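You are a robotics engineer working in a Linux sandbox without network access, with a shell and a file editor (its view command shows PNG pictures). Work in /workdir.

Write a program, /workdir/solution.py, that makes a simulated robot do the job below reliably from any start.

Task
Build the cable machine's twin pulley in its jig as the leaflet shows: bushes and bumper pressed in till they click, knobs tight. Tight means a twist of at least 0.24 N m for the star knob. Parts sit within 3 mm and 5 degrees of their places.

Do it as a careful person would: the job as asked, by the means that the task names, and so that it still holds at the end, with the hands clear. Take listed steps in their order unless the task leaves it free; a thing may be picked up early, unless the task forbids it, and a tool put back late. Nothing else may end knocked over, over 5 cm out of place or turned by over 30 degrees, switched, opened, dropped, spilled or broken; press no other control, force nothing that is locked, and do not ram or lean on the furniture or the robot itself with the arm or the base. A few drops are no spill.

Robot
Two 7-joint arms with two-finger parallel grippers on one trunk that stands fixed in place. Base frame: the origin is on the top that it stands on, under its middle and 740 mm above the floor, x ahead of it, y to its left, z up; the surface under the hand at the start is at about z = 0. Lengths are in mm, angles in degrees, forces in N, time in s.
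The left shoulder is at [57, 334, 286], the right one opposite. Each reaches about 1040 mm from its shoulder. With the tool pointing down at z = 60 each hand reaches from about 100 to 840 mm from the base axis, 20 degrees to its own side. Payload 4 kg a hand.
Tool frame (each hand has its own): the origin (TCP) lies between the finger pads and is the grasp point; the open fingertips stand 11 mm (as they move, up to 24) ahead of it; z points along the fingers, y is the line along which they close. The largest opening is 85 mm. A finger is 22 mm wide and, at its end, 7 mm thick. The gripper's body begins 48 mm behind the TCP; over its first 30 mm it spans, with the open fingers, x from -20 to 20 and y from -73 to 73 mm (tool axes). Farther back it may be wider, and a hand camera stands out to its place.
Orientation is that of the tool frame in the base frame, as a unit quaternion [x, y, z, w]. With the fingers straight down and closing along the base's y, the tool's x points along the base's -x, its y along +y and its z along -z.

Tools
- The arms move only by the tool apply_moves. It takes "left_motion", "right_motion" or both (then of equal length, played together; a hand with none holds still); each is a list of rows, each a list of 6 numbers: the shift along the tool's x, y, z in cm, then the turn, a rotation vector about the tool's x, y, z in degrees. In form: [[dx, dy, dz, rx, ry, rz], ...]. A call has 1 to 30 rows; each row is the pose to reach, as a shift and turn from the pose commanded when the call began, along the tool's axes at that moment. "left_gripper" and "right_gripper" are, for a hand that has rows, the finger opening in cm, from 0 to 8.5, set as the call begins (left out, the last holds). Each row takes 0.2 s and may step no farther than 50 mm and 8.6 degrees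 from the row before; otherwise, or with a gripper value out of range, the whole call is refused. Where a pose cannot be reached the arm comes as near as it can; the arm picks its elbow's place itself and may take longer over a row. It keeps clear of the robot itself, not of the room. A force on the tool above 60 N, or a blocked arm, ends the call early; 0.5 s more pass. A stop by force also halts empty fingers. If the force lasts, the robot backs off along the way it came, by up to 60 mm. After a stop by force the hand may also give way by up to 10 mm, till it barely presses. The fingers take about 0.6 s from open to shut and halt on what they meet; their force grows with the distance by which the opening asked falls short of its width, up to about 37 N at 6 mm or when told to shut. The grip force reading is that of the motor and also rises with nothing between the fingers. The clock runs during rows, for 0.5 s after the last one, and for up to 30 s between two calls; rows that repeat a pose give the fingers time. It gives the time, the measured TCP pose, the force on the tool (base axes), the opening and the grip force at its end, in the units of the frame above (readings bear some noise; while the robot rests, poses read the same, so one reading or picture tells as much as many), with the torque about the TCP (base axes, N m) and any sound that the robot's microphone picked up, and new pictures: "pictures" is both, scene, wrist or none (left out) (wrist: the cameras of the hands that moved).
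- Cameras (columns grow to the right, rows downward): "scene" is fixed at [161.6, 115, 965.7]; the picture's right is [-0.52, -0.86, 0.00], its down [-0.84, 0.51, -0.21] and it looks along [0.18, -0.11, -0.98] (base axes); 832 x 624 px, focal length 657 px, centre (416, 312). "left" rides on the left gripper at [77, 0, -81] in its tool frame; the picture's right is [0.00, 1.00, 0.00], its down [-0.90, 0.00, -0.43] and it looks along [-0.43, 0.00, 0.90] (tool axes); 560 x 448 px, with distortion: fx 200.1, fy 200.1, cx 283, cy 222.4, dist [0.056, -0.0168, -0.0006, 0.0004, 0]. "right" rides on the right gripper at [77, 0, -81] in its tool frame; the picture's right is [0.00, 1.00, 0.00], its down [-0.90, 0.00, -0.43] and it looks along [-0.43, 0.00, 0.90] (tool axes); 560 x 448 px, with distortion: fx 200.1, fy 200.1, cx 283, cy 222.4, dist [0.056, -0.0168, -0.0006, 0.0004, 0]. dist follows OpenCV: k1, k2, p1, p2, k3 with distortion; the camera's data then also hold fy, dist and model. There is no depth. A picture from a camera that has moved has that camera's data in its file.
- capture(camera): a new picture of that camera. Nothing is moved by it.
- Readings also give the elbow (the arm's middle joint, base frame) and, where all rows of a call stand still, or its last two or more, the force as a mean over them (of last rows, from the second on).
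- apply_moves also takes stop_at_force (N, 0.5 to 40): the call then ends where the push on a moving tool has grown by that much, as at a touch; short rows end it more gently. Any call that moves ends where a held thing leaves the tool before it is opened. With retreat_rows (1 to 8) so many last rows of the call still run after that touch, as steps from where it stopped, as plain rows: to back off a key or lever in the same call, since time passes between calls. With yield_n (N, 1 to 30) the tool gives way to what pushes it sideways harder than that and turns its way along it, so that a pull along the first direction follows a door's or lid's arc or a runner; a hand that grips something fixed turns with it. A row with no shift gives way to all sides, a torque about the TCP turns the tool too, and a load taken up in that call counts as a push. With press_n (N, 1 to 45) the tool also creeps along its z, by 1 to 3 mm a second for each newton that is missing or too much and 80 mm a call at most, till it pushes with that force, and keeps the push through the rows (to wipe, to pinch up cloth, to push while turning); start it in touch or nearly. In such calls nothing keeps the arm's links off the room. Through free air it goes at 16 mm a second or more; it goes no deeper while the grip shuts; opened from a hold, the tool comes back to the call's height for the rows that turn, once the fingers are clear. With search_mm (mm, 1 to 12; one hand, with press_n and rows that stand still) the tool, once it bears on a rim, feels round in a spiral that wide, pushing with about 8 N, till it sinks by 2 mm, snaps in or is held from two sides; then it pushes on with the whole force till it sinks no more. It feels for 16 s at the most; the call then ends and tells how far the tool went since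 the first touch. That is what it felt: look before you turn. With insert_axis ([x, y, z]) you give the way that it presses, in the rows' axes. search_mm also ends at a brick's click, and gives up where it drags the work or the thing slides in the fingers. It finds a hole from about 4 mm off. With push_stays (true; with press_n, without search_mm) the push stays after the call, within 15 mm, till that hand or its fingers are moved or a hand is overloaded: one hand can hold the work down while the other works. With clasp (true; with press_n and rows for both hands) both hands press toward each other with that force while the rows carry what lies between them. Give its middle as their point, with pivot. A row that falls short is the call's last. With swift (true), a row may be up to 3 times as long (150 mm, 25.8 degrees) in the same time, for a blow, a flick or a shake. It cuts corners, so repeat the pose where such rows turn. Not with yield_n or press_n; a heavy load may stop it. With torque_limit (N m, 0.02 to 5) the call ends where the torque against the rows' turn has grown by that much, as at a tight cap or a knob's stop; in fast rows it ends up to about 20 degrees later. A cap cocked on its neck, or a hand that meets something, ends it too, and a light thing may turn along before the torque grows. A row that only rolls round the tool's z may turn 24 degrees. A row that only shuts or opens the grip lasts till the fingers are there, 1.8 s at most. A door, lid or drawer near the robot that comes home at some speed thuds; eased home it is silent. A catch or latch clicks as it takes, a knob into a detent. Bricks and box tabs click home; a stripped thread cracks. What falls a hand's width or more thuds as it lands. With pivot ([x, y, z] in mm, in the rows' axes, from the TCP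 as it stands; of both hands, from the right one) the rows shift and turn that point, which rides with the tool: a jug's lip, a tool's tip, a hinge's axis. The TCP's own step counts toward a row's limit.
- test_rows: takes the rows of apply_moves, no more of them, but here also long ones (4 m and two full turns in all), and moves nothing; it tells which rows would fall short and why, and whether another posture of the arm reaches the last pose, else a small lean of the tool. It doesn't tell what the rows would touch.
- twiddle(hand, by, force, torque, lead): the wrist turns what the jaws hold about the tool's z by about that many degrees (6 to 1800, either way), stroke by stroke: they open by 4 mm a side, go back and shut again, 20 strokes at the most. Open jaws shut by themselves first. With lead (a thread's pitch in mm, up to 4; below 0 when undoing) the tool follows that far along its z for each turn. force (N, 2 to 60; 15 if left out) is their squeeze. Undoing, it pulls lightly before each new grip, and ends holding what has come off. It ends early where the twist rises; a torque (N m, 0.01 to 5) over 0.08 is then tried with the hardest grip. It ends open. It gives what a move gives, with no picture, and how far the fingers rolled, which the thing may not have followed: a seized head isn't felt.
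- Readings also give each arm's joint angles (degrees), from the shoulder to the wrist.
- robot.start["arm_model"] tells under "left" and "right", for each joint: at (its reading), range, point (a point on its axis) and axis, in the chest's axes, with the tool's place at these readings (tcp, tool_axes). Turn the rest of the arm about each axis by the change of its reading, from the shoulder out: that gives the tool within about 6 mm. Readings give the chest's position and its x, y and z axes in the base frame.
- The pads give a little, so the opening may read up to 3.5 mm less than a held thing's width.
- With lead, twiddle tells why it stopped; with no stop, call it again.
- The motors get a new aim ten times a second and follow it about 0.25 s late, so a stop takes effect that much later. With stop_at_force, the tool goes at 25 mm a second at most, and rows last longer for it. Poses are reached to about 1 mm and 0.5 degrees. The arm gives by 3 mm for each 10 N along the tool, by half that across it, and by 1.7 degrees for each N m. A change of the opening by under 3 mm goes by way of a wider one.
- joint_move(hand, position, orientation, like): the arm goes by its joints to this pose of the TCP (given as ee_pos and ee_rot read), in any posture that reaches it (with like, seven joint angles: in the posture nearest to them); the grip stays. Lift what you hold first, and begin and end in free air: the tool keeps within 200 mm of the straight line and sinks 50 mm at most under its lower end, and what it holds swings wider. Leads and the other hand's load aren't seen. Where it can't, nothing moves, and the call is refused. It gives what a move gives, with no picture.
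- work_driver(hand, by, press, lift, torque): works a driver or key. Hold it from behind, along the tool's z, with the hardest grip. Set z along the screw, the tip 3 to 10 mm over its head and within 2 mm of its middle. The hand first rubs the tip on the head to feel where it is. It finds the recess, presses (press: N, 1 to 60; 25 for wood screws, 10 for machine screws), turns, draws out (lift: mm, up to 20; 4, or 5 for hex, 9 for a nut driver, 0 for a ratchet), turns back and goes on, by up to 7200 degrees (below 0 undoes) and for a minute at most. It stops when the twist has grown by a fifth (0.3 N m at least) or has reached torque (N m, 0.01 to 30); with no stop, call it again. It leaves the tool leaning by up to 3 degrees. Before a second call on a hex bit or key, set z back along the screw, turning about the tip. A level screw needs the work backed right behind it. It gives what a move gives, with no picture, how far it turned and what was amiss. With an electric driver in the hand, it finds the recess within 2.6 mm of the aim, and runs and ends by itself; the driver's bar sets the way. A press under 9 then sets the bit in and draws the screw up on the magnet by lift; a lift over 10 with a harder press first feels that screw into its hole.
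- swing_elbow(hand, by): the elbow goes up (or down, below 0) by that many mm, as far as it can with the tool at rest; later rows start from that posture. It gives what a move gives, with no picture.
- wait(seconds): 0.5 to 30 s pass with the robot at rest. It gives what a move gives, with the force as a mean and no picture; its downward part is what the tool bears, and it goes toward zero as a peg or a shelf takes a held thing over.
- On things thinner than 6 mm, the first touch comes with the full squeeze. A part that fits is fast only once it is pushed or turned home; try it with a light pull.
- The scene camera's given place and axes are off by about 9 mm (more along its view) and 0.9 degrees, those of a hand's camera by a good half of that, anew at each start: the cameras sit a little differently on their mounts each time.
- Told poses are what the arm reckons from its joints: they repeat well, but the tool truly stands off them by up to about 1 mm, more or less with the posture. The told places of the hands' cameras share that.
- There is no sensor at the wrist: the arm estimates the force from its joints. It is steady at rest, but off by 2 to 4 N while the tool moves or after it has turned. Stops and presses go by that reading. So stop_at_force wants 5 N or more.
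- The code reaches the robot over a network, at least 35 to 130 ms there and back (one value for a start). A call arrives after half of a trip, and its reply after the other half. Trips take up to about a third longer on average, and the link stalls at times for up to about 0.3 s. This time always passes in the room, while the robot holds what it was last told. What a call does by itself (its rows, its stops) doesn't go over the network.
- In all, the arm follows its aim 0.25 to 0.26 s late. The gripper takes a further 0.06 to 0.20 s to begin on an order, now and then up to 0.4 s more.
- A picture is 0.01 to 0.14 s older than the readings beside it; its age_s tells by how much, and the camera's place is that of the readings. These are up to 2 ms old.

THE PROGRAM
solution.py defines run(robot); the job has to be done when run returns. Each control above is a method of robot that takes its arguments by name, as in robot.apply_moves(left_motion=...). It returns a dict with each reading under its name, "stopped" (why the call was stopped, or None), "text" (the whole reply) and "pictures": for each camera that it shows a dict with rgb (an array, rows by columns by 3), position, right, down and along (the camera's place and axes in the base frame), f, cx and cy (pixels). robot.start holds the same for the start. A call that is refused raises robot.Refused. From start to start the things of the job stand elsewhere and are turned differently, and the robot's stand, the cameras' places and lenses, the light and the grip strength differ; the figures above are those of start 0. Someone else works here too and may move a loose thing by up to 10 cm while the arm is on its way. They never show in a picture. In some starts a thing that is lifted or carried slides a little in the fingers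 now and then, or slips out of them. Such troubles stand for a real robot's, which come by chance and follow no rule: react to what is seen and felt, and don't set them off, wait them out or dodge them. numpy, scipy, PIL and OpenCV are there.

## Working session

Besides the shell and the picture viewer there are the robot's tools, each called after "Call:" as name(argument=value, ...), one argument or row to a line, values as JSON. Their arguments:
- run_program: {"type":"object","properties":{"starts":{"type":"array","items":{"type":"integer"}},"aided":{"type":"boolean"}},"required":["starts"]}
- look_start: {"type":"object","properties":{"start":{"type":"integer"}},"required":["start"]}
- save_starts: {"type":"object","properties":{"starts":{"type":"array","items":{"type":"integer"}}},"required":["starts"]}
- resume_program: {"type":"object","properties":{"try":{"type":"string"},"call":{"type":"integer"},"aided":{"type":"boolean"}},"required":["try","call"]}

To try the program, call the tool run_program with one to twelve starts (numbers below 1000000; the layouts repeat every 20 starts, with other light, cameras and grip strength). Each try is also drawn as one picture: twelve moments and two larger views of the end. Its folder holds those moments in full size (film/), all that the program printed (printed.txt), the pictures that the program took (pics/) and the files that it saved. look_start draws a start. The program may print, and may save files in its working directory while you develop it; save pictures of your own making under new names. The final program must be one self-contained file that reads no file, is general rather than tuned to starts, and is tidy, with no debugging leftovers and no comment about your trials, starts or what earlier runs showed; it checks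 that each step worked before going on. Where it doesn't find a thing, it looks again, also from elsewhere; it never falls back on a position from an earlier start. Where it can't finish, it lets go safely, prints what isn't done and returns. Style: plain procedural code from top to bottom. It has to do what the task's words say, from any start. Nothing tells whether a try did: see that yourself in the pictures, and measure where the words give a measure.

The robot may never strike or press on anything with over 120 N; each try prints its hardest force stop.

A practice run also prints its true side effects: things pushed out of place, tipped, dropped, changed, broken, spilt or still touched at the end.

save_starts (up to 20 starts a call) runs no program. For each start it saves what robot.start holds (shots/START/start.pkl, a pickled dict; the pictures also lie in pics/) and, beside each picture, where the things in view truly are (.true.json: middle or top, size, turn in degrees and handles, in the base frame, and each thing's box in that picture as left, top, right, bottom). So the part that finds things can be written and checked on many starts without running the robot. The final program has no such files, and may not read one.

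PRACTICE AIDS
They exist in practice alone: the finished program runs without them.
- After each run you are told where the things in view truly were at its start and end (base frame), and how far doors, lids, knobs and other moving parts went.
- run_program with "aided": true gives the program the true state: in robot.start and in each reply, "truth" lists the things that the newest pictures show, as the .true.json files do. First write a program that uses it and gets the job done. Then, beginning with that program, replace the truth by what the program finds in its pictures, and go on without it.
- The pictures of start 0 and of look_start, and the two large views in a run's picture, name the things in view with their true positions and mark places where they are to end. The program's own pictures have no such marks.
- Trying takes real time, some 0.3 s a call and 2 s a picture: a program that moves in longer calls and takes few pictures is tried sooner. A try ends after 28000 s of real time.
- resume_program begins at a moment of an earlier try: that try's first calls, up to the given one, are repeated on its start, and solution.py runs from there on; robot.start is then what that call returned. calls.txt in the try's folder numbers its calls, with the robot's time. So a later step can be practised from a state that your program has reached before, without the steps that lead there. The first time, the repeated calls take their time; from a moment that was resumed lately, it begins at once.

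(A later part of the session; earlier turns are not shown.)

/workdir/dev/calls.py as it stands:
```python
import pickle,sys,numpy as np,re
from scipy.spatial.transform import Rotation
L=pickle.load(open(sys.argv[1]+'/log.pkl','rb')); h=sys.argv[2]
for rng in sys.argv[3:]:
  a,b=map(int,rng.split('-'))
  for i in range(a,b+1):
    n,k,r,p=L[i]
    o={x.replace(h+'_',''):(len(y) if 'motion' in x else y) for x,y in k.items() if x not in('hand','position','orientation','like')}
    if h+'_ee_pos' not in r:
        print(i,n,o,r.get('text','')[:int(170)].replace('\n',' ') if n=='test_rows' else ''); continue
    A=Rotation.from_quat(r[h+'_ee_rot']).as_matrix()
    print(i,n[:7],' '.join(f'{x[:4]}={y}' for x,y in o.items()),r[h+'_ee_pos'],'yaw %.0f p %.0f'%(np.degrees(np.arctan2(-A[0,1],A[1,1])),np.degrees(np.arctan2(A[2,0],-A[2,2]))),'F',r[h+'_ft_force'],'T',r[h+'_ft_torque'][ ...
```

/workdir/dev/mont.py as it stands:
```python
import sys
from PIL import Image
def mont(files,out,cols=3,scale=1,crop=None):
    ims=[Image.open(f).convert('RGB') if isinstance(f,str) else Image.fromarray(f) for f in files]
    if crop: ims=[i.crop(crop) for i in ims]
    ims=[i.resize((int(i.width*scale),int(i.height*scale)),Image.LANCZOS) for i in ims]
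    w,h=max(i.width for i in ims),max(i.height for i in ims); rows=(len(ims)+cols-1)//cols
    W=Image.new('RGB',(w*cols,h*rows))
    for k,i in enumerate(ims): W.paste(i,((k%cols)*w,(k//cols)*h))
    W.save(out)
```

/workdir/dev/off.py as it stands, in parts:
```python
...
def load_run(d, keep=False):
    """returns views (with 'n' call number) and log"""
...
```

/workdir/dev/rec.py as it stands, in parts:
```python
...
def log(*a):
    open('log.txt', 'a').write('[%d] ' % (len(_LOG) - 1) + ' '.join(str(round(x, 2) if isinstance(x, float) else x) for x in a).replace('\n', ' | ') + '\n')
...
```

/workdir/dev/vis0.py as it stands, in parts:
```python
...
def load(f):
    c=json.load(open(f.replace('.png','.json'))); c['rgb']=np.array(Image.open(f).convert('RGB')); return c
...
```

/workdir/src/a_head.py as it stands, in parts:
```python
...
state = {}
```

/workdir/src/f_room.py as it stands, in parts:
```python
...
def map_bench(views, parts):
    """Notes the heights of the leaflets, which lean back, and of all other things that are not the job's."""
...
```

```bash
cd /workdir && cat src/i_fit.py dev/rec.py dev/exp.py dev/off.py
```

```text
# ---------------------------------------------------------------- fitting the parts

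def foot_height():
    place, axes = tool(state["held"]["hand"])
    return (place + axes @ state["held"]["foot"])[2]


def top_face(view, slide):
    """The edges on the held thing's top, supposing that it has slid so far down in the fingers."""
    held = state["held"]
    size = PARTS.get(held["kind"], COVER)
    disc = grid((0, 0), size["width"] / 2 + 2, 0.5)
    points = view["tool_place"] + (at_height(disc, slide - size["height"]) + held["foot"]) @ view["tool_axes"].T
    edges = edge_directions(sample(view, project(view, points))[0], 0.5)
    edges = edges[np.linalg.norm(disc, axis=-1) < (7 if held["kind"] == "cover" else size["width"] / 2 + 0.5)].ravel()
    return edges / np.linalg.norm(edges)


def allow_for_slide():
    """Compares the held thing with the picture taken as it was grasped."""
    held = state["held"]
    view, before, slides = look(held["hand"]), top_face(held["view"], 0), np.arange(-5, 16, 0.5)
    match = np.array([before @ top_face(view, slide) for slide in slides])
    log('  slide', slides[match.argmax()], match.max(), match[np.abs(slides) <= 1].max(), pose(held["hand"]), held["foot"], truth(held["kind"], pose(held["hand"])))
    if match.max() > max(match[np.abs(slides) <= 1].max() + 0.08, 0.35):
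        held.update(foot=held["foot"] + [0, 0, slides[match.argmax()]], view=view)


def thread_on(aim):
    """Lowers the held thing onto its post, feeling for the hole where it meets something; true once it is down."""
    hand, kind = state["held"]["hand"], state["held"]["kind"]
    release = PARTS.get(kind, COVER)["release"]
    far_enough = 42 if kind == "bush" else release + 1.5
    for searching in (False, True, False, True, False):
        if searching:
            reply = call("apply_moves", **{f"{hand}_motion": [[0] * 6] * 2}, press_n=8, search_mm=4)
            aim = np.r_[pose(hand)[:2], aim[2:]]
        else:
            reply = move(hand, raised(aim, pose(hand)[2] + release - 1.5 - foot_height()), step=3.5, stop_at_force=6)
        log('  search' if searching else '  lower', round(foot_height(), 1), (reply["stopped"] or "")[28:70], pose(hand) - aim, reading(hand, "opening"))
        if not still_held():
            return False
        if foot_height() > far_enough:
            allow_for_slide()
        if foot_height() < far_enough or "snap" in reply["text"]:
            return True
    return False


def press_on(hand, kind, post, force):
    """Presses with the fingertips on a part's top, astride its post; gives how far above its seat it then is."""
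    size = PARTS.get(kind, COVER)
    opening = size["bore"] + 2.5
    seated = np.r_[post, size["seat"] + size["height"] + tip_reach(opening), working_yaw(hand, state["frame_for"][hand]), 0]
    above = raised(seated, max(max(POSTS.values()), size["release"] + size["height"] + 8) + 4 + tip_reach(opening))
    move(hand, raised(pose(hand), above[2]))
    move(hand, above, opening=opening, rest=2)
    settle(hand, above)
    reply = move(hand, seated - [0, 0, 3 + force / 3, 0, 0], step=3, stop_at_force=force)
    excess = pose(hand)[2] - seated[2]
    log('  press', round(excess, 1), "snap" in reply["text"], (reply["stopped"] or "")[28:70], reading(hand, "ft_force"))
    move(hand, raised(pose(hand), above[2]))
    return excess


def centre_wheel(hand, post):
    """Grips a wheel on its axle from two directions, so that its bore lines up with the bush."""
    size = PARTS["wheel"]
    z, opening = size["seat"] + 10 + tip_reach(size["width"]), size["width"] + 14
    for turn in (-40, 40):
        goal = np.r_[post, z, working_yaw(hand, state["frame_for"][hand]) + turn, 0]
        move(hand, raised(goal, z + 45), opening=opening, rest=2)
        settle(hand, raised(goal, z + 45))
        if not move(hand, goal, step=5, stop_at_force=8)["stopped"]:
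            close_on(hand, size["width"])
        let_go(hand, opening, z + 45)


def twists(hand, start, opening):
    """Turns clockwise from a pose in small steps with the fingers at this opening, and reads the twist after each."""
    move(hand, start)
    settle(hand, start)
    call("apply_moves", **{f"{hand}_motion": [[0] * 6] * 2, f"{hand}_gripper": opening / 10})
    found = [call("apply_moves", **{f"{hand}_motion": [[0, 0, 0, 0, 0, 4]]})[f"{hand}_ft_torque"][2] for _ in range(28)]
    call("apply_moves", **{f"{hand}_motion": [[0] * 6] * 2, f"{hand}_gripper": (PARTS["knob"]["width"] + 16) / 10})
    return np.array(found)


def tighten(hand, post):
    """Screws a knob down, then turns on with a light grip that slips before the thread is overloaded,
    and measures the twist. False if no knob is on the post."""
    size = PARTS["knob"]
    opening, z = size["width"] + 16, size["seat"] + 6 + tip_reach(size["width"])
    start = np.r_[post, z, azimuth(hand, post) + SIDE[hand] * 160 + 110, 0]
    move(hand, pose(hand), opening=opening, rest=1)
    move(hand, np.r_[post, z + size["release"] - size["seat"] - 1, pose(hand)[3], 0], rest=1)
    if not close_on(hand, size["width"]):
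        return False
    strength, twist = reading(hand, "finger_force"), 0.0
    for squeeze in (16, 18, 20, 22, 25):
        for _ in range(4 if twist < 0.2 else 0):
            reply = call("twiddle", hand=hand, by=1080, force=15, torque=KNOB_TORQUE, lead=KNOB_PITCH)
            log('  twiddle', round(pose(hand)[2] - z, 1), reply.get("fingers rolled"), reply["stopped"])
            if reply["stopped"]:
                break
        move(hand, pose(hand), opening=opening, rest=1)
        idle = twists(hand, start, opening)
        found = twists(hand, start, size["width"] - 0.8 - 6 * squeeze / strength) - idle
        twist = np.sort(found)[-3:].mean()
        log('  twist', squeeze, strength, twist, (100 * found).round().astype(int))
        log('  knob', look(hand) and truth("knob", post))
        if twist > (KNOB_TIGHT + KNOB_TORQUE) / 2:
            return True
    raise RuntimeError("the knob doesn't get tight")


def seen_in_place(hand, kind, post):
    """Whether a picture shows the thing's edges where they belong."""
    view, size = look(hand), PARTS.get(kind, COVER)
    if kind == "cover":
        cover = fit_plate(view, "cover", state["frame_for"][hand], (size["seat"], size["seat"] + size["height"]), (3, 2))
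        log('  seen', cover, truth(kind, post))
        return cover is not None and np.linalg.norm(cover[:2] - post) < 3
    patch = grid(post, size["width"] / 2 + 16, 0.5)
    edges = part_scores([view], kind, patch, size["seat"])[0]
    log('  seen', edges[np.linalg.norm(patch - post, axis=-1) < 2.5].max(), truth(kind, post))
    return edges[np.linalg.norm(patch - post, axis=-1) < 2.5].max() > 0.3


def press_home(hand, kind, post, force):
    """Presses a part down to its seat; false if there is none on the post."""
    excess = press_on(hand, kind, post, force)
    if kind == "bush" and excess > 2.5:
        centre_wheel(hand, post)
        excess = press_on(hand, kind, post, force)
    if excess > 2.5:
        raise RuntimeError(f"the {kind} is stuck on its post")
    return excess > -2.5


def put_back():
    if state["held"]["kind"] == "cover":
        lay_cover(0)
    else:
        put_down()


def fit(kind, along):
    """Puts the held thing on its post; false if it has to be fetched anew."""
    size, hand = PARTS.get(kind, COVER), state["held"]["hand"]
    frame = state["frame_for"][hand]
    post, yaw = on_plate(frame, along), working_yaw(hand, frame)
    top = max(POSTS.values()) if kind == "cover" else POSTS[along]
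    path = route(hand, holding_at(post, 92, yaw), free_room(), size["width"], holding_at(post, size["release"], yaw))
    if path:
        move(hand, *path, step=35, rest=1)
    if not path or not arrived(hand, path[-1]):
        if still_held():
            put_back()
        state["working"] = None
        return False
    down = still_held()
    if down:
        allow_for_slide()
        aim = holding_at(post, top + 8, yaw)
        move(hand, aim, step=10, rest=1)
        settle(hand, aim)
        down = still_held() and thread_on(aim)
    if still_held() and not down:
        move(hand, raised(pose(hand), aim[2] + 20), step=8)
        if still_held():
            put_back()
            return False
    state["held"] = None
    if kind == "knob":
        down = tighten(hand, post)
    let_go(hand, size["width"] + (16 if kind == "knob" else 9), pose(hand)[2] + size["height"] - size["grip"] + 14)
    if kind in ("bush", "bumper"):
        down = press_home(hand, kind, post, 38)
    elif kind != "knob":
        move(hand, raised(pose(hand), 150), rest=2)
        down = down and seen_in_place(hand, kind, post) or press_home(hand, kind, post, 8)
    move(hand, raised(pose(hand), 150))
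    if kind == "knob":
        state["working"] = None
    log('after', down)
    return down


def build():
    stand_ready()
    find_jig()
    views = bench_views()
    calibrate_cameras(views)
    take_stock(views)
    log('stock', missing(), [(p["kind"], p["place"].round().tolist()) for p in state["loose"]])
    for kind, along in STEPS:
        log('====', kind, along, state["reply"]["time_s"])
        for _ in range(4):
            if kind == "cover":
                fetch_cover()
            else:
                fetch(kind, on_plate(state["frame"], along))
            if fit(kind, along):
                break
        else:
            raise RuntimeError(f"the {kind} won't go on")
        state["wanted"].remove(kind)
        state["fitted"].append(kind)


def stand_clear():
    """Sets down what is still held and takes both hands away from the work."""
    if still_held():
        hand = state["held"]["hand"]
        move(hand, raised(pose(hand), 20), step=5, stop_at_force=5)
        let_go(hand, reading(hand, "opening") + 10)
    stand_ready()


def run(robot):
    state.update(robot=robot, reply=robot.start, working=None, held=None, lost_at=None,
                 loose=[], fitted=[], wanted=[kind for kind, _ in STEPS], bleed={}, frame_for={},
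                 offset={hand: np.zeros(3) for hand in SIDE}, mount={hand: np.zeros(6) for hand in SIDE})
    for stage in (build, stand_clear):
        try:
            stage()
        except (RuntimeError, robot.Refused) as trouble:
            print(f"Stopped: {trouble}.")
    if state["wanted"]:
        print(f"Not fitted: {', '.join(state['wanted'])}.")

# ---- development wrapper
import pickle as _pk, traceback as _tb
_LOG = []
_TRUTH = []
_NAME = {'short spacer':'short spacer','wheel':'pulley wheel','bush':'brass bush','guard':'cable guard','long spacer':'long spacer','knob':'star knob','bumper':'rubber bumper','cover':'cover plate'}
def log(*a):
    open('log.txt', 'a').write('[%d] ' % (len(_LOG) - 1) + ' '.join(str(round(x, 2) if isinstance(x, float) else x) for x in a).replace('\n', ' | ') + '\n')
def truth(kind, near):
    T = [t for t in _TRUTH if t['name'] == _NAME[kind]]
    if not T: return None
    t = min(T, key=lambda t: np.hypot(t['centre'][0] - near[0], t['centre'][1] - near[1]))
    return t['centre'], t['foot_top_z'], t['tilt'], t['yaw']
class _Rec:
    def __init__(s, r): s.r = r; s.start = r.start; s.Refused = r.Refused
    def __getattr__(s, n):
        f = getattr(s.r, n)
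        def g(**k):
            r = f(**k)
            if r.get('pictures') and 'truth' in r: _TRUTH[:] = r['truth']
            _LOG.append((n, k, {a: b for a, b in r.items() if a != 'pictures'}, {c: {a: b for a, b in p.items() if a != 'rgb'} for c, p in r.get('pictures', {}).items()}))
            if 'heard' in r.get('text', '') : log('   HEARD', r['text'][r['text'].index('heard'):][:60].split('\n')[0])
            if 'out of reach' in r.get('text', '') and n != 'test_rows': log('   OUT OF REACH', n, r['text'][:200])
            if r.get('stopped') and n == 'apply_moves' and 'stop_at_force' not in k and 'press_n' not in k: log('   STOPPED', r['stopped'])
            return r
        return g
_run = run
def run(robot):
    np.set_printoptions(suppress=True, linewidth=200, precision=1)
    _LOG.append(('start', {}, {a: b for a, b in robot.start.items() if a != 'pictures'}, {}))
    try: _run(_Rec(robot))
    except Exception: print(_tb.format_exc())
    finally:
        _pk.dump(_LOG, open('log.pkl', 'wb'))
        _pk.dump({k: v for k, v in state.items() if k not in ('robot', 'reply', 'held')}, open('state.pkl', 'wb'))

# ---- experiment: drops
def which_start(robot):
    for n in range(20):
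        s = _pk.load(open('/workdir/shots/%d/start.pkl' % n, 'rb'))
        if np.allclose(s['left_ee_pos'], robot.start['left_ee_pos'], atol=0.5) and np.allclose(s['right_ee_pos'], robot.start['right_ee_pos'], atol=0.5): return n
_DROPS = {1: ['knob', 'bumper', 'guard'], 3: ['bush', 'knob', 'bumper'], 4: ['bumper', 'knob', 'long spacer'], 2: ['bush', 'guard', 'bumper'], 5: ['long spacer', 'knob', 'bush'], 8: ['guard', 'bush', 'knob']}
_build = build
def build():
    n = which_start(state['robot']); log('START', n)
    if n not in _DROPS: return _build()
    stand_ready(); find_jig(); views = bench_views(); calibrate_cameras(views); take_stock(views)
    rng = np.random.default_rng(n)
    for kind in _DROPS[n]:
        log('====', kind, state["reply"]["time_s"])
        target = state['frame'][:2]
        try:
            fetch(kind, target)
            hand = state['held']['hand']; p = pose(hand)
            way = unit(state["frame"][:2] * [0.5, 1] - p[:2]); w = PARTS[kind]['width']
            if kind in ('knob',):
                move(hand, p + np.r_[way * 36, 0, 0, 0], opening=w + 4, step=9, rest=2)
            else:
                q = p + np.r_[way * 20, -35, 0, 0]; q[4] = rng.uniform(50, 70)
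                if reachable(hand, p + [0, 0, 0, 0, q[4]], q) and clearance(free_room(), [q], 60) > 5: move(hand, p + [0, 0, 0, 0, q[4]], q)
                move(hand, pose(hand), opening=w + 10, rest=3)
                move(hand, raised(pose(hand), 160), np.r_[p[:2], 160, p[3], 0])
            move(hand, pose(hand), opening=0, rest=2); still_held(); look(hand); log('DROP', kind, truth(kind, p))
            while kind in missing() or not all(upright(q) for q in state['loose']):
                fetch(kind, target); log('RECOVERED', state["reply"]["time_s"], truth(kind, pose(state['held']['hand'])))
                put_down()
        except RuntimeError as e:
            log('FAILED', e)
            if state['held']: return
            state['wanted'].remove(kind)
"""offline harness: loads src/*.py, gives views of a run"""
import glob, json, pickle, sys, os
import numpy as np
from PIL import Image
sys.path.insert(0,'/workdir/dev')
from mont import mont
np.set_printoptions(suppress=True,linewidth=200,precision=2)
for f in sorted(glob.glob('/workdir/src/*.py')): exec(compile(open(f).read(),f,'exec'))
def reset():
    state.update(bleed={},offset={h:np.zeros(3) for h in SIDE}, mount={h:np.zeros(6) for h in SIDE})
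def load_run(d, keep=False):
    """returns views (with 'n' call number) and log"""
    if not keep: reset()
    log=pickle.load(open(d+'/log.pkl','rb'))
    files=sorted(f for f in glob.glob(d+'/pics/*.png') if not os.path.basename(f).startswith('000') and 'scene' not in f)
    files.sort(key=lambda f:(int(os.path.basename(f).split('_')[0]),f))
    views=[]; k=0
    for i,(n,kw,r,p) in enumerate(log):
        if 'left_ee_pos' in r: state['reply']=r
        for h in sorted(p):
            if h=='scene': continue
            pic=dict(p[h]); pic['rgb']=np.array(Image.open(files[k]).convert('RGB'))
            v=as_view(h,pic); v['file']=files[k]; v['rgb']=pic['rgb']; v['i']=i; v['truth']=r.get('truth',[]); v['opening']=reading(h,'opening'); k+=1
            views.append(v)
    return views,log
def truth_of(views):
    T={}
    for v in views:
        for t in v['truth']: T[(t['name'],tuple(t['centre']))]=t
    return [T[k] for k in sorted(T)]
def u8(a,g=128): 
    a=np.clip(a*g,0,255).astype(np.uint8)
    return a if a.ndim==3 else np.dstack([a]*3)
RUNS=['runs/008_start18']+['runs/009_start%d'%i for i in (2,6,7,9,11,12,15)]
def log(*a): print(*a)
```

```bash
cd /workdir && python3 - <<'E'
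import pickle,numpy as np
L=pickle.load(open('runs/017_start9/log.pkl','rb'))
for i,(n,k,r,p) in enumerate(L):
    if 'left_ft_force' in r:
        f=max(np.linalg.norm(r['left_ft_force']),np.linalg.norm(r['right_ft_force']))
        s=r.get('stopped')
        if (s and n not in('twiddle',) and 'stop_at_force' not in k) or (f>12 and 'stop_at_force' not in k):
            print(i,n,round(f),s, r['left_ee_pos'],r['right_ee_pos'])
E
head -40 runs/017_start9/log.txt | cut -c1-230; cat runs/017_start9/printed.txt | head
```

```text
75 apply_moves 7 stopped in row 15 (right hand): the force on the tool passed its limit at 70 N (the readings are from after the stop); the commanded pose is now the measured one [339.9, 620.0, 364.5] [502.9, -475.4, 216.2]
78 apply_moves 8 stopped in row 21 (right hand): the force on the tool passed its limit at 89 N (the readings are from after the stop); the commanded pose is now the measured one [339.9, 620.0, 364.4] [500.7, -472.7, 175.3]
703 apply_moves 2 stopped in row 1 (left hand): the held thing left the tool; the commanded pose is now the measured one [274.2, -91.3, 96.7] [339.9, -620.0, 364.9]
[0] START 9
[29] calib left [ 0.3  4.9  2.6 -0.1 -0.   0.1] [276.3 -91.   90.1] [276.2 -91.1  90. ] [386.4 -90.7  90.1] [-0.2 -0.2  0.8]
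[38] calib right [ 0.8 -4.4 -3.6 -0.1 -0.2 -0.3] [276.6 -90.1  89.9] [276.5 -89.8  89.8] [386.6 -90.2  89.9] [0.5 0.1 0.6]
[38] stock ['short spacer'] [('knob', [408.0, 82.0]), ('bush', [224.0, -252.0]), ('bush', [62.0, 73.0]), ('guard', [190.0, -59.0]), ('knob', [110.0, -155.0]), ('wheel', [322.0, 117.0]), ('guard', [198.0, -363.0]), ('short spacer',
[38] ==== short spacer -46.0 65.8
[53] survey ['short spacer'] [[104.0, -39.0]]
[69] survey ['short spacer'] [[104.0, -39.0], [495.0, -471.0]]
[75]    STOPPED stopped in row 15 (right hand): the force on the tool passed its limit at 70 N (the readings are from after the stop); the commanded pose is now the measured one
[78]    STOPPED stopped in row 21 (right hand): the force on the tool passed its limit at 89 N (the readings are from after the stop); the commanded pose is now the measured one
[82] identify [ 495.  -471.1] [(0.14, 'short spacer', array([0.2, 1. , 0. ])), (0.11, 'short spacer', array([0.3, 0.9, 0. ])), (0.11, 'short spacer', array([0.5, 0.9, 0. ])), (0.1, 'short spacer', array([0.6, 0.8, 0. ]))] [ 492.  
[87] cover [386.6 -90.2  89.9] [387.  -90.3  89.8] 12.0
[115] survey ['short spacer'] [[102.0, -41.0]]
[122] cover [386.6 -60.2  89.9] [386.7 -60.5  90. ] 12.0
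[153] survey ['short spacer'] [[104.0, -39.0], [398.0, 12.0]]
[166] identify [397.5  11.9] [(0.57, 'short spacer', array([0., 0., 1.])), (0.2, 'short spacer', array([0.9, 0.5, 0. ])), (0.19, 'short spacer', array([0.9, 0.3, 0. ])), (0.17, 'short spacer', array([-1. ,  0.2,  0. ]))] [398.5  1
[168] plan left [398.5  12.9  26.5  90.8   0. ] 37 2
[170] look short spacer [398.5  12.9] [398.5  12.2] 0.8
[177] closed 21.6 [398.5  12.1  26.5  90.6  -0.1] [-0.1  0.  26.5] ([399.0, 14.0, 5.0], [0.0, 10.0], 0, 117.0)
[181]   slide 0.5 0.6694234 0.6694234 [ 275.7 -137.4  118.4   90.2    0.2] [-0.1  0.  26.5] ([276.0, -136.0, 97.0], [92.0, 102.0], 0, 116.0)
[186]   lower 9.9  [  0.   -0.6 -69.1   0.2   0.2] 21.6
[190]   seen 0.37480503 ([276.0, -136.0, 15.0], [10.0, 20.0], 0, 117.0)
[191] after True
[191] ==== short spacer 46.0 325.3
[193] plan left [106.7 -42.8  28.9 131.1 -25. ] 37 2
[195] look short spacer [103.5 -39.1] [103.2 -39.3] 0.64
[201] closed 21.6 [106.4 -42.9  29.  130.9 -24.9] [ 7.8  0.  28.3] ([103.0, -38.0, 5.0], [0.0, 10.0], 0, -111.0)
[204] put down [233.9  91.1  29.   88.6 -25. ] 2
[209]   bears [ 0.3 -0.3  0.1  0.  -0. ]
[216] plan right [234.   96.   26.5 -90.4   0. ] 37 2
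[218] look short spacer [234.  96.] [235.   97.1] 0.8
[225] closed 21.2 [234.3  97.4  26.1 -90.3  -0.1] [-0.3  0.  26.1] ([233.0, 97.0, 5.0], [0.0, 10.0], 0, -161.0)
[229]   slide 0.5 0.64819396 0.64819396 [276.7 -43.8 117.1 -90.3  -0.2] [-0.3  0.  26.1] ([276.0, -44.0, 96.0], [91.0, 101.0], 0, -161.0)
[234]   lower 9.9 d): the force on the tool changed by as mu [ -0.4   0.3 -69.1  -0.1  -0.1] 21.2
[238]   seen 0.5010458 ([276.0, -44.0, 15.0], [10.0, 20.0], 0, -161.0)
[239] after True
[239] ==== wheel -46.0 393.3
[241] plan right [ 382.5 -283.6   22.8 -101.2    0. ] 73 2
[243] look wheel [ 382.5 -283.6] [ 383.4 -282.1] 0.69
[250] closed 58.0 [ 384.  -282.4   23.  -101.2   -0.2] [ 0.2 -0.  23. ] ([383.0, -283.0, 10.0], [0.0, 21.0], 0, -61.0)
[254]   slide 0.0 0.7704986 0.7704986 [ 276.9 -136.6  114.3  -90.4    0.2] [ 0.2 -0.  23. ] ([276.0, -138.0, 102.0], [92.0, 112.0], 0, -50.0)
```

```bash
cd /workdir && J=J python3 dev/calls.py runs/017_start9 right 68-82 | cut -c1-250; python3 - <<'E'
import pickle,numpy as np,json,glob
S=pickle.load(open('runs/017_start9/state.pkl','rb'))
L=pickle.load(open('runs/017_start9/log.pkl','rb'))
for t in L[0][2].get('truth',[]):
    if 'leaflet' in t['name']: print(t)
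from PIL import Image
im=np.dstack([S['leaflets']/268*255, S['clutter']*200, S['first_clutter']*100]).astype(np.uint8)
Image.fromarray(im[::-1,::-1]).resize((1282,842),0).save('v/m.png')
E
ls runs/017_start9 runs/017_start9/film
```

```text
68 capture {'camera': 'left'} 
69 capture {'camera': 'right'} 
70 apply_m left=4 [289.6, -379.2, 218.5] yaw -70 p 20 F [-1.6, -2.8, 1.6] T -0.19 w 85.2  [-90, 36, -89, 119, 18, 69, 101]
71 joint_m  [289.6, -379.1, 218.5] yaw -70 p 20 F [-1.9, -2.8, 1.6] T -0.21 w 85.2  [-90, 36, -89, 119, 18, 69, 101]
72 apply_m moti=3 [290.4, -379.3, 330.2] yaw -70 p 20 F [-0.2, -2.4, 0.6] T -0.13 w 85.2  [-98, 31, -103, 104, 11, 88, 102]
73 joint_m  [330.2, -59.6, 330.3] yaw -90 p -0 F [0.1, -3.5, 1.2] T 0.01 w 85.2  [-1, 20, -63, 90, 18, 82, 26]
74 test_rows {'motion': 5} every row is in reach
75 apply_m moti=17 grip=6.0 [502.9, -475.4, 216.2] yaw -87 p -0 F [-2.9, -4.7, 4.2] T -0.1 w 60.5 d): the force on the tool passed its limit at 7 [-52, 34, -54, 92, 30, 66, 84]
76 capture {'camera': 'right'} 
77 test_rows {'motion': 5} every row is in reach
78 apply_m moti=22 grip=6.0 [500.7, -472.7, 175.3] yaw -178 p 2 F [-2.1, -2.7, 7.5] T -0.12 w 65.7 d): the force on the tool passed its limit at 8 [-37, 30, -30, 97, 21, 56, 0]
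79 capture {'camera': 'right'} 
80 test_rows {'motion': 5} every row is in reach
81 apply_m moti=22 grip=6.0 [492.3, -471.0, 108.6] yaw 93 p -1 F [-0.9, -3.2, 0.8] T -0.03 w 60.5  [-27, 34, -13, 100, 10, 48, -77]
82 capture {'camera': 'right'} 
{'name': 'pulley leaflet', 'centre': [555.0, -66.0, 133.0], 'size': [420.0, 193.0, 265.0], 'yaw': -91.0, 'tilt': 0, 'foot_top_z': [0.0, 265.0]}
{'name': 'tap leaflet', 'centre': [465.0, -610.0, 133.0], 'size': [420.0, 193.0, 265.0], 'yaw': -90.0, 'tilt': 0, 'foot_top_z': [0.0, 265.0]}
runs/017_start9:
calls.txt
film
film.png
log.pkl
log.txt
pics
printed.txt
solution.py
state.pkl

runs/017_start9/film:
00_0s.png
01_37s.png
02_62s.png
03_120s.png
04_179s.png
05_271s.png
06_340s.png
07_471s.png
08_651s.png
09_938s.png
10_1107s.png
11_1282s.png
```

```bash
cd /workdir; cat dev/near.py
```

```text
"""least gap between the gripper model and the true leaflets along all rows of a run"""
exec(open('/workdir/dev/off.py').read())
def gaps(d,show=3):
    L=pickle.load(open(d+'/log.pkl','rb'))
    T=[t for t in L[0][2]['truth'] if 'leaflet' in t['name']]
    out=[];prev=L[0][2]
    for i,(n,k,r,p) in enumerate(L):
        if n=='apply_moves':
            for h in SIDE:
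                if h+'_motion' not in k: continue
                P0=np.array(prev[h+'_ee_pos']);R0=Rotation.from_quat(prev[h+'_ee_rot']).as_matrix()
                G=gripper_points(max(r[h+'_opening'],prev[h+'_opening']))
                for row in k[h+'_motion']:
                    P=P0+R0@np.array(row[:3])*10;R=R0@Rotation.from_rotvec(row[3:],degrees=True).as_matrix()
                    W=P+G@R.T
                    for t in T:
                        q=(W-[*t['centre'][:2],0])@about_z(t['yaw'])
                        a=np.abs(q[:,0])-210; b=(np.abs(q[:,1])-96*(1-q[:,2]/265))*0.94; c=q[:,2]-265
                        g=np.maximum(np.maximum(a,b),c); j=g.argmin()
                        out.append((round(g[j],1),i,h,t['name'],P.round().tolist(),G[j].round().tolist()))
        if 'left_ee_pos' in r: prev=r
    out.sort(); seen=set()
    for o in out:
        if o[1] not in seen and len(seen)<show: seen.add(o[1]); print(d,o)
for a in sys.argv[2:]:
    for d in sorted(glob.glob(a)): gaps(d,int(sys.argv[1]))
```

View /workdir/v/m.png

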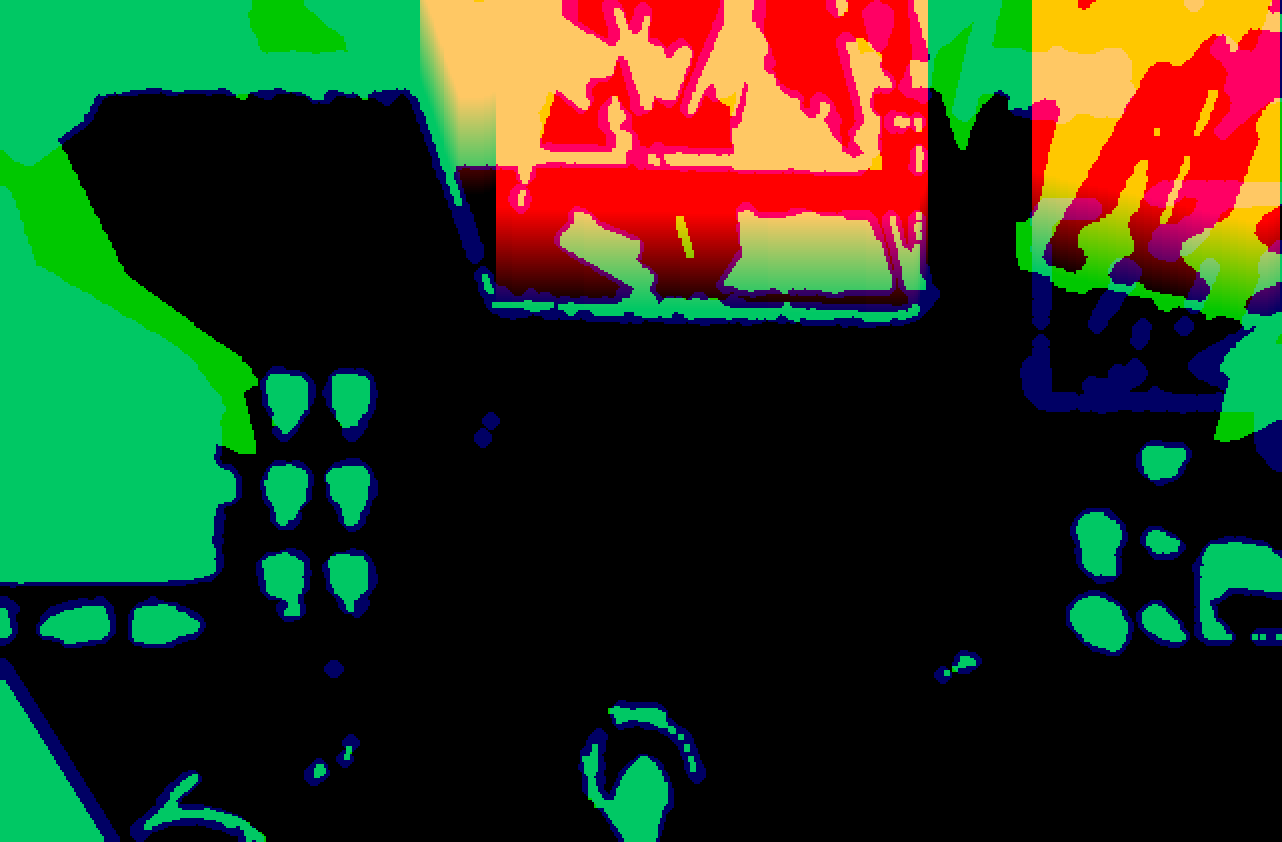

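View /workdir/runs/017_start9/film/00_0s.png

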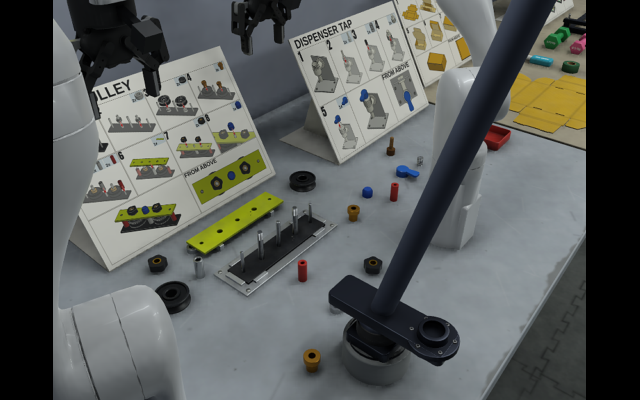

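```bash
cd /workdir && cat > dev/t9.py <<'E'
exec(open('/workdir/dev/off.py').read())
d='runs/017_start9'
views,L=load_run(d)
S=pickle.load(open(d+'/state.pkl','rb')); state.update({k:S[k] for k in ('mount','bleed','frame','frame_for','supports')}); state['cover']=S['supports']
print([v['i'] for v in views[:50]])
ims=[]
for a,b in ((7,20),(40,53),(56,69)):
    V=[v for v in views if a<=v['i']<=b]; print(len(V))
    map_bench(V,[])
    im=np.dstack([state['leaflets']/268*255, state['clutter']*200, 0*state['clutter']]).astype(np.uint8)
    ims.append(im[::-1,::-1][:260])
Image.fromarray(np.vstack(ims)).resize((962,1170),0).save('v/m.png')
E
python3 dev/t9.py
```

```text
[6, 7, 9, 10, 12, 13, 15, 16, 18, 19, 25, 27, 29, 34, 36, 38, 43, 44, 46, 47, 49, 50, 52, 53, 59, 60, 62, 63, 65, 66, 68, 69, 76, 79, 82, 87, 94, 105, 106, 108, 109, 111, 112, 114, 115, 122, 129, 143, 144, 146]
9
8
8
```

View /workdir/v/m.png

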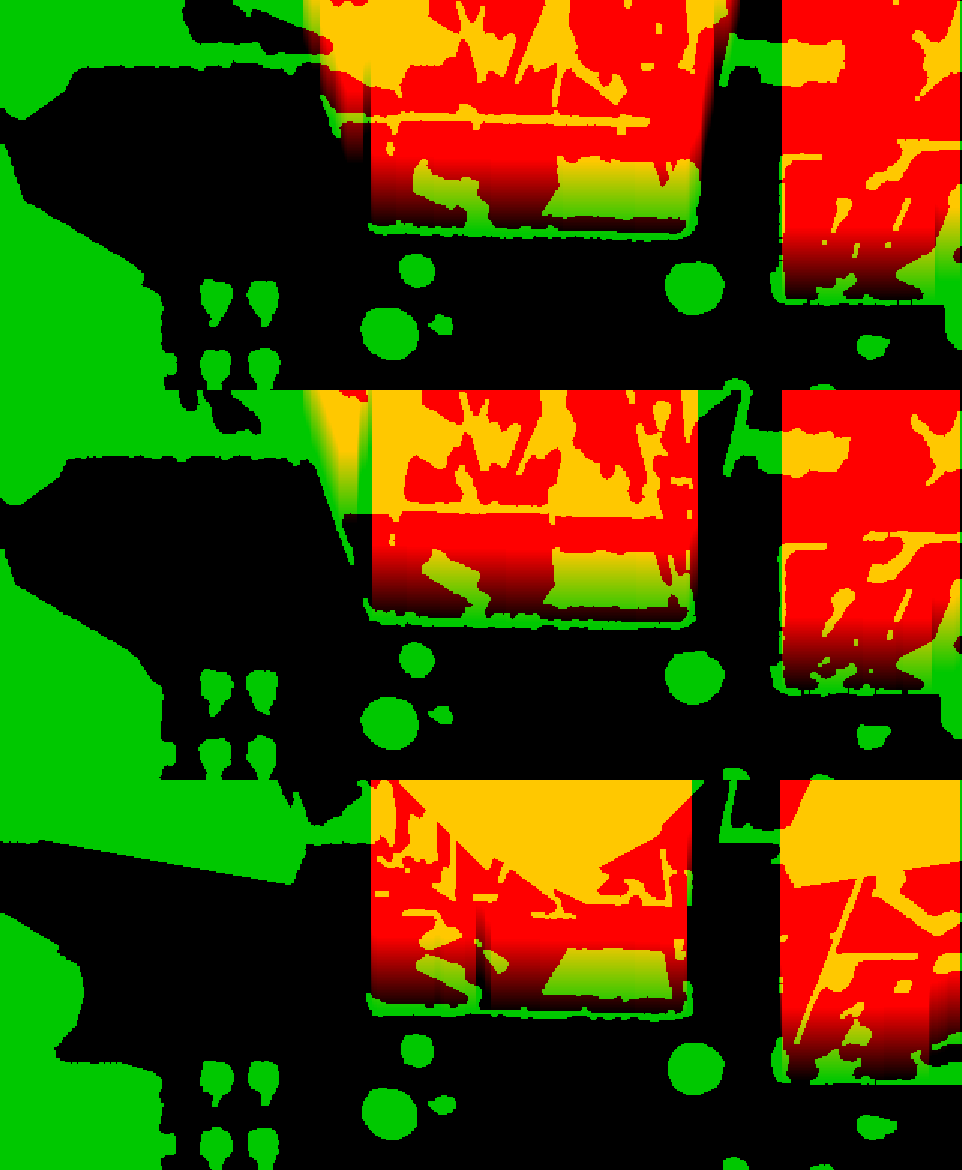

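```bash
cd /workdir && for s in 18 19 17 9; do echo "--- $s"; grep -E "LOST|HEARD|twist|STOPPED|OUT OF|NOT ARR|failed|moved|survey|identify|FAILED|press|search|knob \(" runs/017_start$s/log.txt | cut -c1-200; done
```

```text
--- 18
[133] grasp failed time_s: 241.6 | left_ee_pos: [340.2, 620.1, 364.8] | left_ee_rot: [0.866, -0.5, -0.001, 0.0] | left_ft_force: [1.5, -0.8, -0.7] | left_ft_torque: [0.14, 0.35, 0.0] | left_opening: 6
[139] moved [array([310.6, 274.6])]
[192]    HEARD heard: snap
[192]   press 0.0 True d): the force on the tool changed by as mu [-0.9, 1.0, 1.3]
[246]    HEARD heard: snap
[246]   press 0.3 True ): the force on the tool changed by as muc [0.6, 0.2, 2.0]
[316]   search 9.6  [  0.    0.  -54.4  -0.2  -0.2] 15.2
[372]   twiddle 2.8 483.0 the twist at the wrist rose to the torque asked for
[438]   twist 16 24.9 0.34 [ 26   2   7  10  23  34  24  11  15  33  23  -4 -15  23  25  36  10   7  14  -3  15   8  21  11   9  -5  -1   8]
[439]   knob ([276.0, -36.0, 63.0], [54.0, 72.0], 0, 163.0)
[485]   search 61.7 : it sank and bears again, or is held from [  0.    0.  -17.3   0.6   0.5] 32.5
[491]   twiddle 2.1 506.0 the twist at the wrist rose to the torque asked for
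[559]   twist 16 24.5 0.32 [-4 25 15 13  2 25 17 25  4 -3 38 23 11  8 24 -6  8  8  1 14 14 30 11 28 11 18 -4  9]
[560]   knob ([276.0, 56.0, 63.0], [54.0, 72.0], 0, 174.0)
[586]    HEARD heard: snap
[586]   search 53.7 : it sank and bears again, or is held from [  0.    0.  -18.3  -0.1  -0. ] 21.2
[594]   press -0.3 False ): the force on the tool changed by as muc [-0.2, -0.5, 0.9]
--- 19
[86]   search 10.2 ): it sank and bears again, or is held fro [  0.    0.  -68.8   0.1   0.2] 20.7
[169]    HEARD heard: snap
[169]   press 0.0 True  [-5.2, -6.4, 32.7]
[201]    HEARD heard: snap
[201]   press 0.1 True ): the force on the tool changed by as muc [-1.0, -1.9, 1.5]
[277]   search 9.9 ): it sank and bears again, or is held fro [  0.    0.  -54.1   0.   -0.3] 16.1
[331]   twiddle 1.7 553.0 the twist at the wrist rose to the torque asked for
[400]   twist 16 38.1 0.38 [  9   8   0  -3  23  13  51  -2  20  22  17  11   7  12  10  32  19  13   8  11   5 -11  26  26  15  -1   5  31]
[401]   knob ([376.0, -36.0, 63.0], [54.0, 72.0], 0, -14.0)
[429]   twiddle 1.5 579.0 the twist at the wrist rose to the torque asked for
[498]   twist 16 37.6 0.38 [ 0  5 22 18 23 21 -9 -4 16 16 -5 10 43 29 35 32 31 13  1 -2 -6 28 19 37 21 13 11  5]
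[499]   knob ([376.0, 56.0, 63.0], [54.0, 72.0], 0, -37.0)
[526]    HEARD heard: snap
[526]   search 53.2 ): it sank and bears again, or is held fro [  0.    0.  -18.8  -0.1  -0. ] 21.2
[531]   press -0.6 False  [-4.9, -6.9, 32.0]
[533]    STOPPED stopped in row 2 (right hand): the held thing left the tool; the commanded pose is now the measured one
--- 17
[85]   search 9.6 : it sank and bears again, or is held from [  0.    0.  -69.4  -1.    1. ] 21.1
[166]   search 30.7 : it sank and bears again, or is held from [  0.    0.  -48.3  -0.6   0.6] 23.6
[174]    HEARD heard: snap
[174]   press -0.1 True  [-3.4, 6.3, 33.3]
[206]    HEARD heard: snap
[206]   press 0.2 True  [-3.8, -7.0, 28.6]
[281]   search 9.7 : it sank and bears again, or is held from [  0.    0.  -54.3  -0.1  -0.6] 16.1
[307]   search 36.9 : it sank and bears again, or is held from [  0.    0.  -42.1  -0.8  -0.2] 51.5
[337]   twiddle 2.2 476.0 the twist at the wrist rose to the torque asked for
[406]   twist 16 43.5 0.28 [ -1 -10   6  21  10  15  20  15  -1  -4 -11  11   7  14  24  13   2   0  -3 -10  15  23  27  34   9  -3   5   1]
[407]   knob ([376.0, 14.0, 63.0], [54.0, 72.0], 0, 130.0)
[476]   twist 18 43.5 0.26 [10  9  9 10 26 13  6 -2  5  1 -5  5 14 11 -1 -3  2  0 -2 -2  9 25  8 22 27 21  9 -7]
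[477]   knob ([376.0, 14.0, 63.0], [54.0, 72.0], 0, 127.0)
[546]   twist 20 43.5 0.46 [ 19   7 -18  18  18  11   6  15  26  20  27  16  23  39  50  46  38  43  27  18   1  15  26  25  41  26  22  25]
[547]   knob ([376.0, 14.0, 63.0], [54.0, 72.0], 0, 124.0)
[573]   twiddle 2.0 502.0 the twist at the wrist rose to the torque asked for
[643]   twist 16 43.9 0.35 [30 26 14  5  6 14 35 35 34 20 26 18 15 15 11 34 28 26 12 17 22  5  2 -6 12  9 15 19]
[644]   knob ([376.0, 106.0, 63.0], [54.0, 72.0], 0, -22.0)
[659] grasp failed time_s: 1187.3 | left_ee_pos: [230.2, -105.1, 25.8] | left_ee_rot: [-0.703, 0.711, 0.001, 0.003] | left_ft_force: [1.4, -0.6, -0.6] | left_ft_torque: [0.06, 0.13, 0.32] | left_openi
[665] moved []
[680] survey ['bumper'] [[238.0, -53.0], [239.0, -51.0], [442.0, -412.0], [-54.0, 297.0], [410.0, -596.0]]
[693] identify [238.5 -53.2] [(0.6, 'bumper', array([0., 0., 1.])), (0.44, 'bumper', array([-0., -0., -1.])), (0.34, 'bumper', array([-0.2,  1. ,  0. ])), (0.32, 'bumper', array([-1. , -0.2,  0. ]))] 
[715]    HEARD heard: snap
[715]   search 53.7 : it sank and bears again, or is held from [  0.    0.  -18.3   0.3   0.2] 21.1
[723]   press -0.2 False ): the force on the tool changed by as muc [0.7, 0.6, 1.2]
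--- 9
[53] survey ['short spacer'] [[104.0, -39.0]]
[69] survey ['short spacer'] [[104.0, -39.0], [495.0, -471.0]]
[75]    STOPPED stopped in row 15 (right hand): the force on the tool passed its limit at 70 N (the readings are from after the stop); the commanded pose is now the measured one
[78]    STOPPED stopped in row 21 (right hand): the force on the tool passed its limit at 89 N (the readings are from after the stop); the commanded pose is now the measured one
[82] identify [ 495.  -471.1] [(0.14, 'short spacer', array([0.2, 1. , 0. ])), (0.11, 'short spacer', array([0.3, 0.9, 0. ])), (0.11, 'short spacer', array([0.5, 0.9, 0. ])), (0.1, 'short spacer', arr
[115] survey ['short spacer'] [[102.0, -41.0]]
[153] survey ['short spacer'] [[104.0, -39.0], [398.0, 12.0]]
[166] identify [397.5  11.9] [(0.57, 'short spacer', array([0., 0., 1.])), (0.2, 'short spacer', array([0.9, 0.5, 0. ])), (0.19, 'short spacer', array([0.9, 0.3, 0. ])), (0.17, 'short spacer', array([
[319]    HEARD heard: snap
[319]   press 0.3 True  [-2.5, 8.0, 29.7]
[373]    HEARD heard: snap
[373]   press 0.1 True d): the force on the tool changed by as mu [-0.8, -1.6, 3.5]
[501]   twiddle 1.6 553.0 the twist at the wrist rose to the torque asked for
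[570]   twist 16 31.2 0.34 [  4  30  23  32  22  19   5   2  17  14  -1  39  12  18  17  10  10 -16  -3  15  32   1  29  20   9   6   9 -16]
[571]   knob ([276.0, -136.0, 63.0], [54.0, 72.0], 0, -163.0)
[601]   twiddle 2.5 553.0 the twist at the wrist rose to the torque asked for
[667]   twist 16 31.8 0.49 [ 8 -7  4 18 19 44 16 40  6 19  3  3 16 45 35 57 14 15 12  0 -3  5 19 14 17 31 42 11]
[668]   knob ([276.0, -44.0, 63.0], [54.0, 72.0], 0, -93.0)
[694]    HEARD heard: snap
[702]   press -0.5 False  [-3.3, 5.5, 28.5]
[703]    STOPPED stopped in row 1 (left hand): the held thing left the tool; the commanded pose is now the measured one
```

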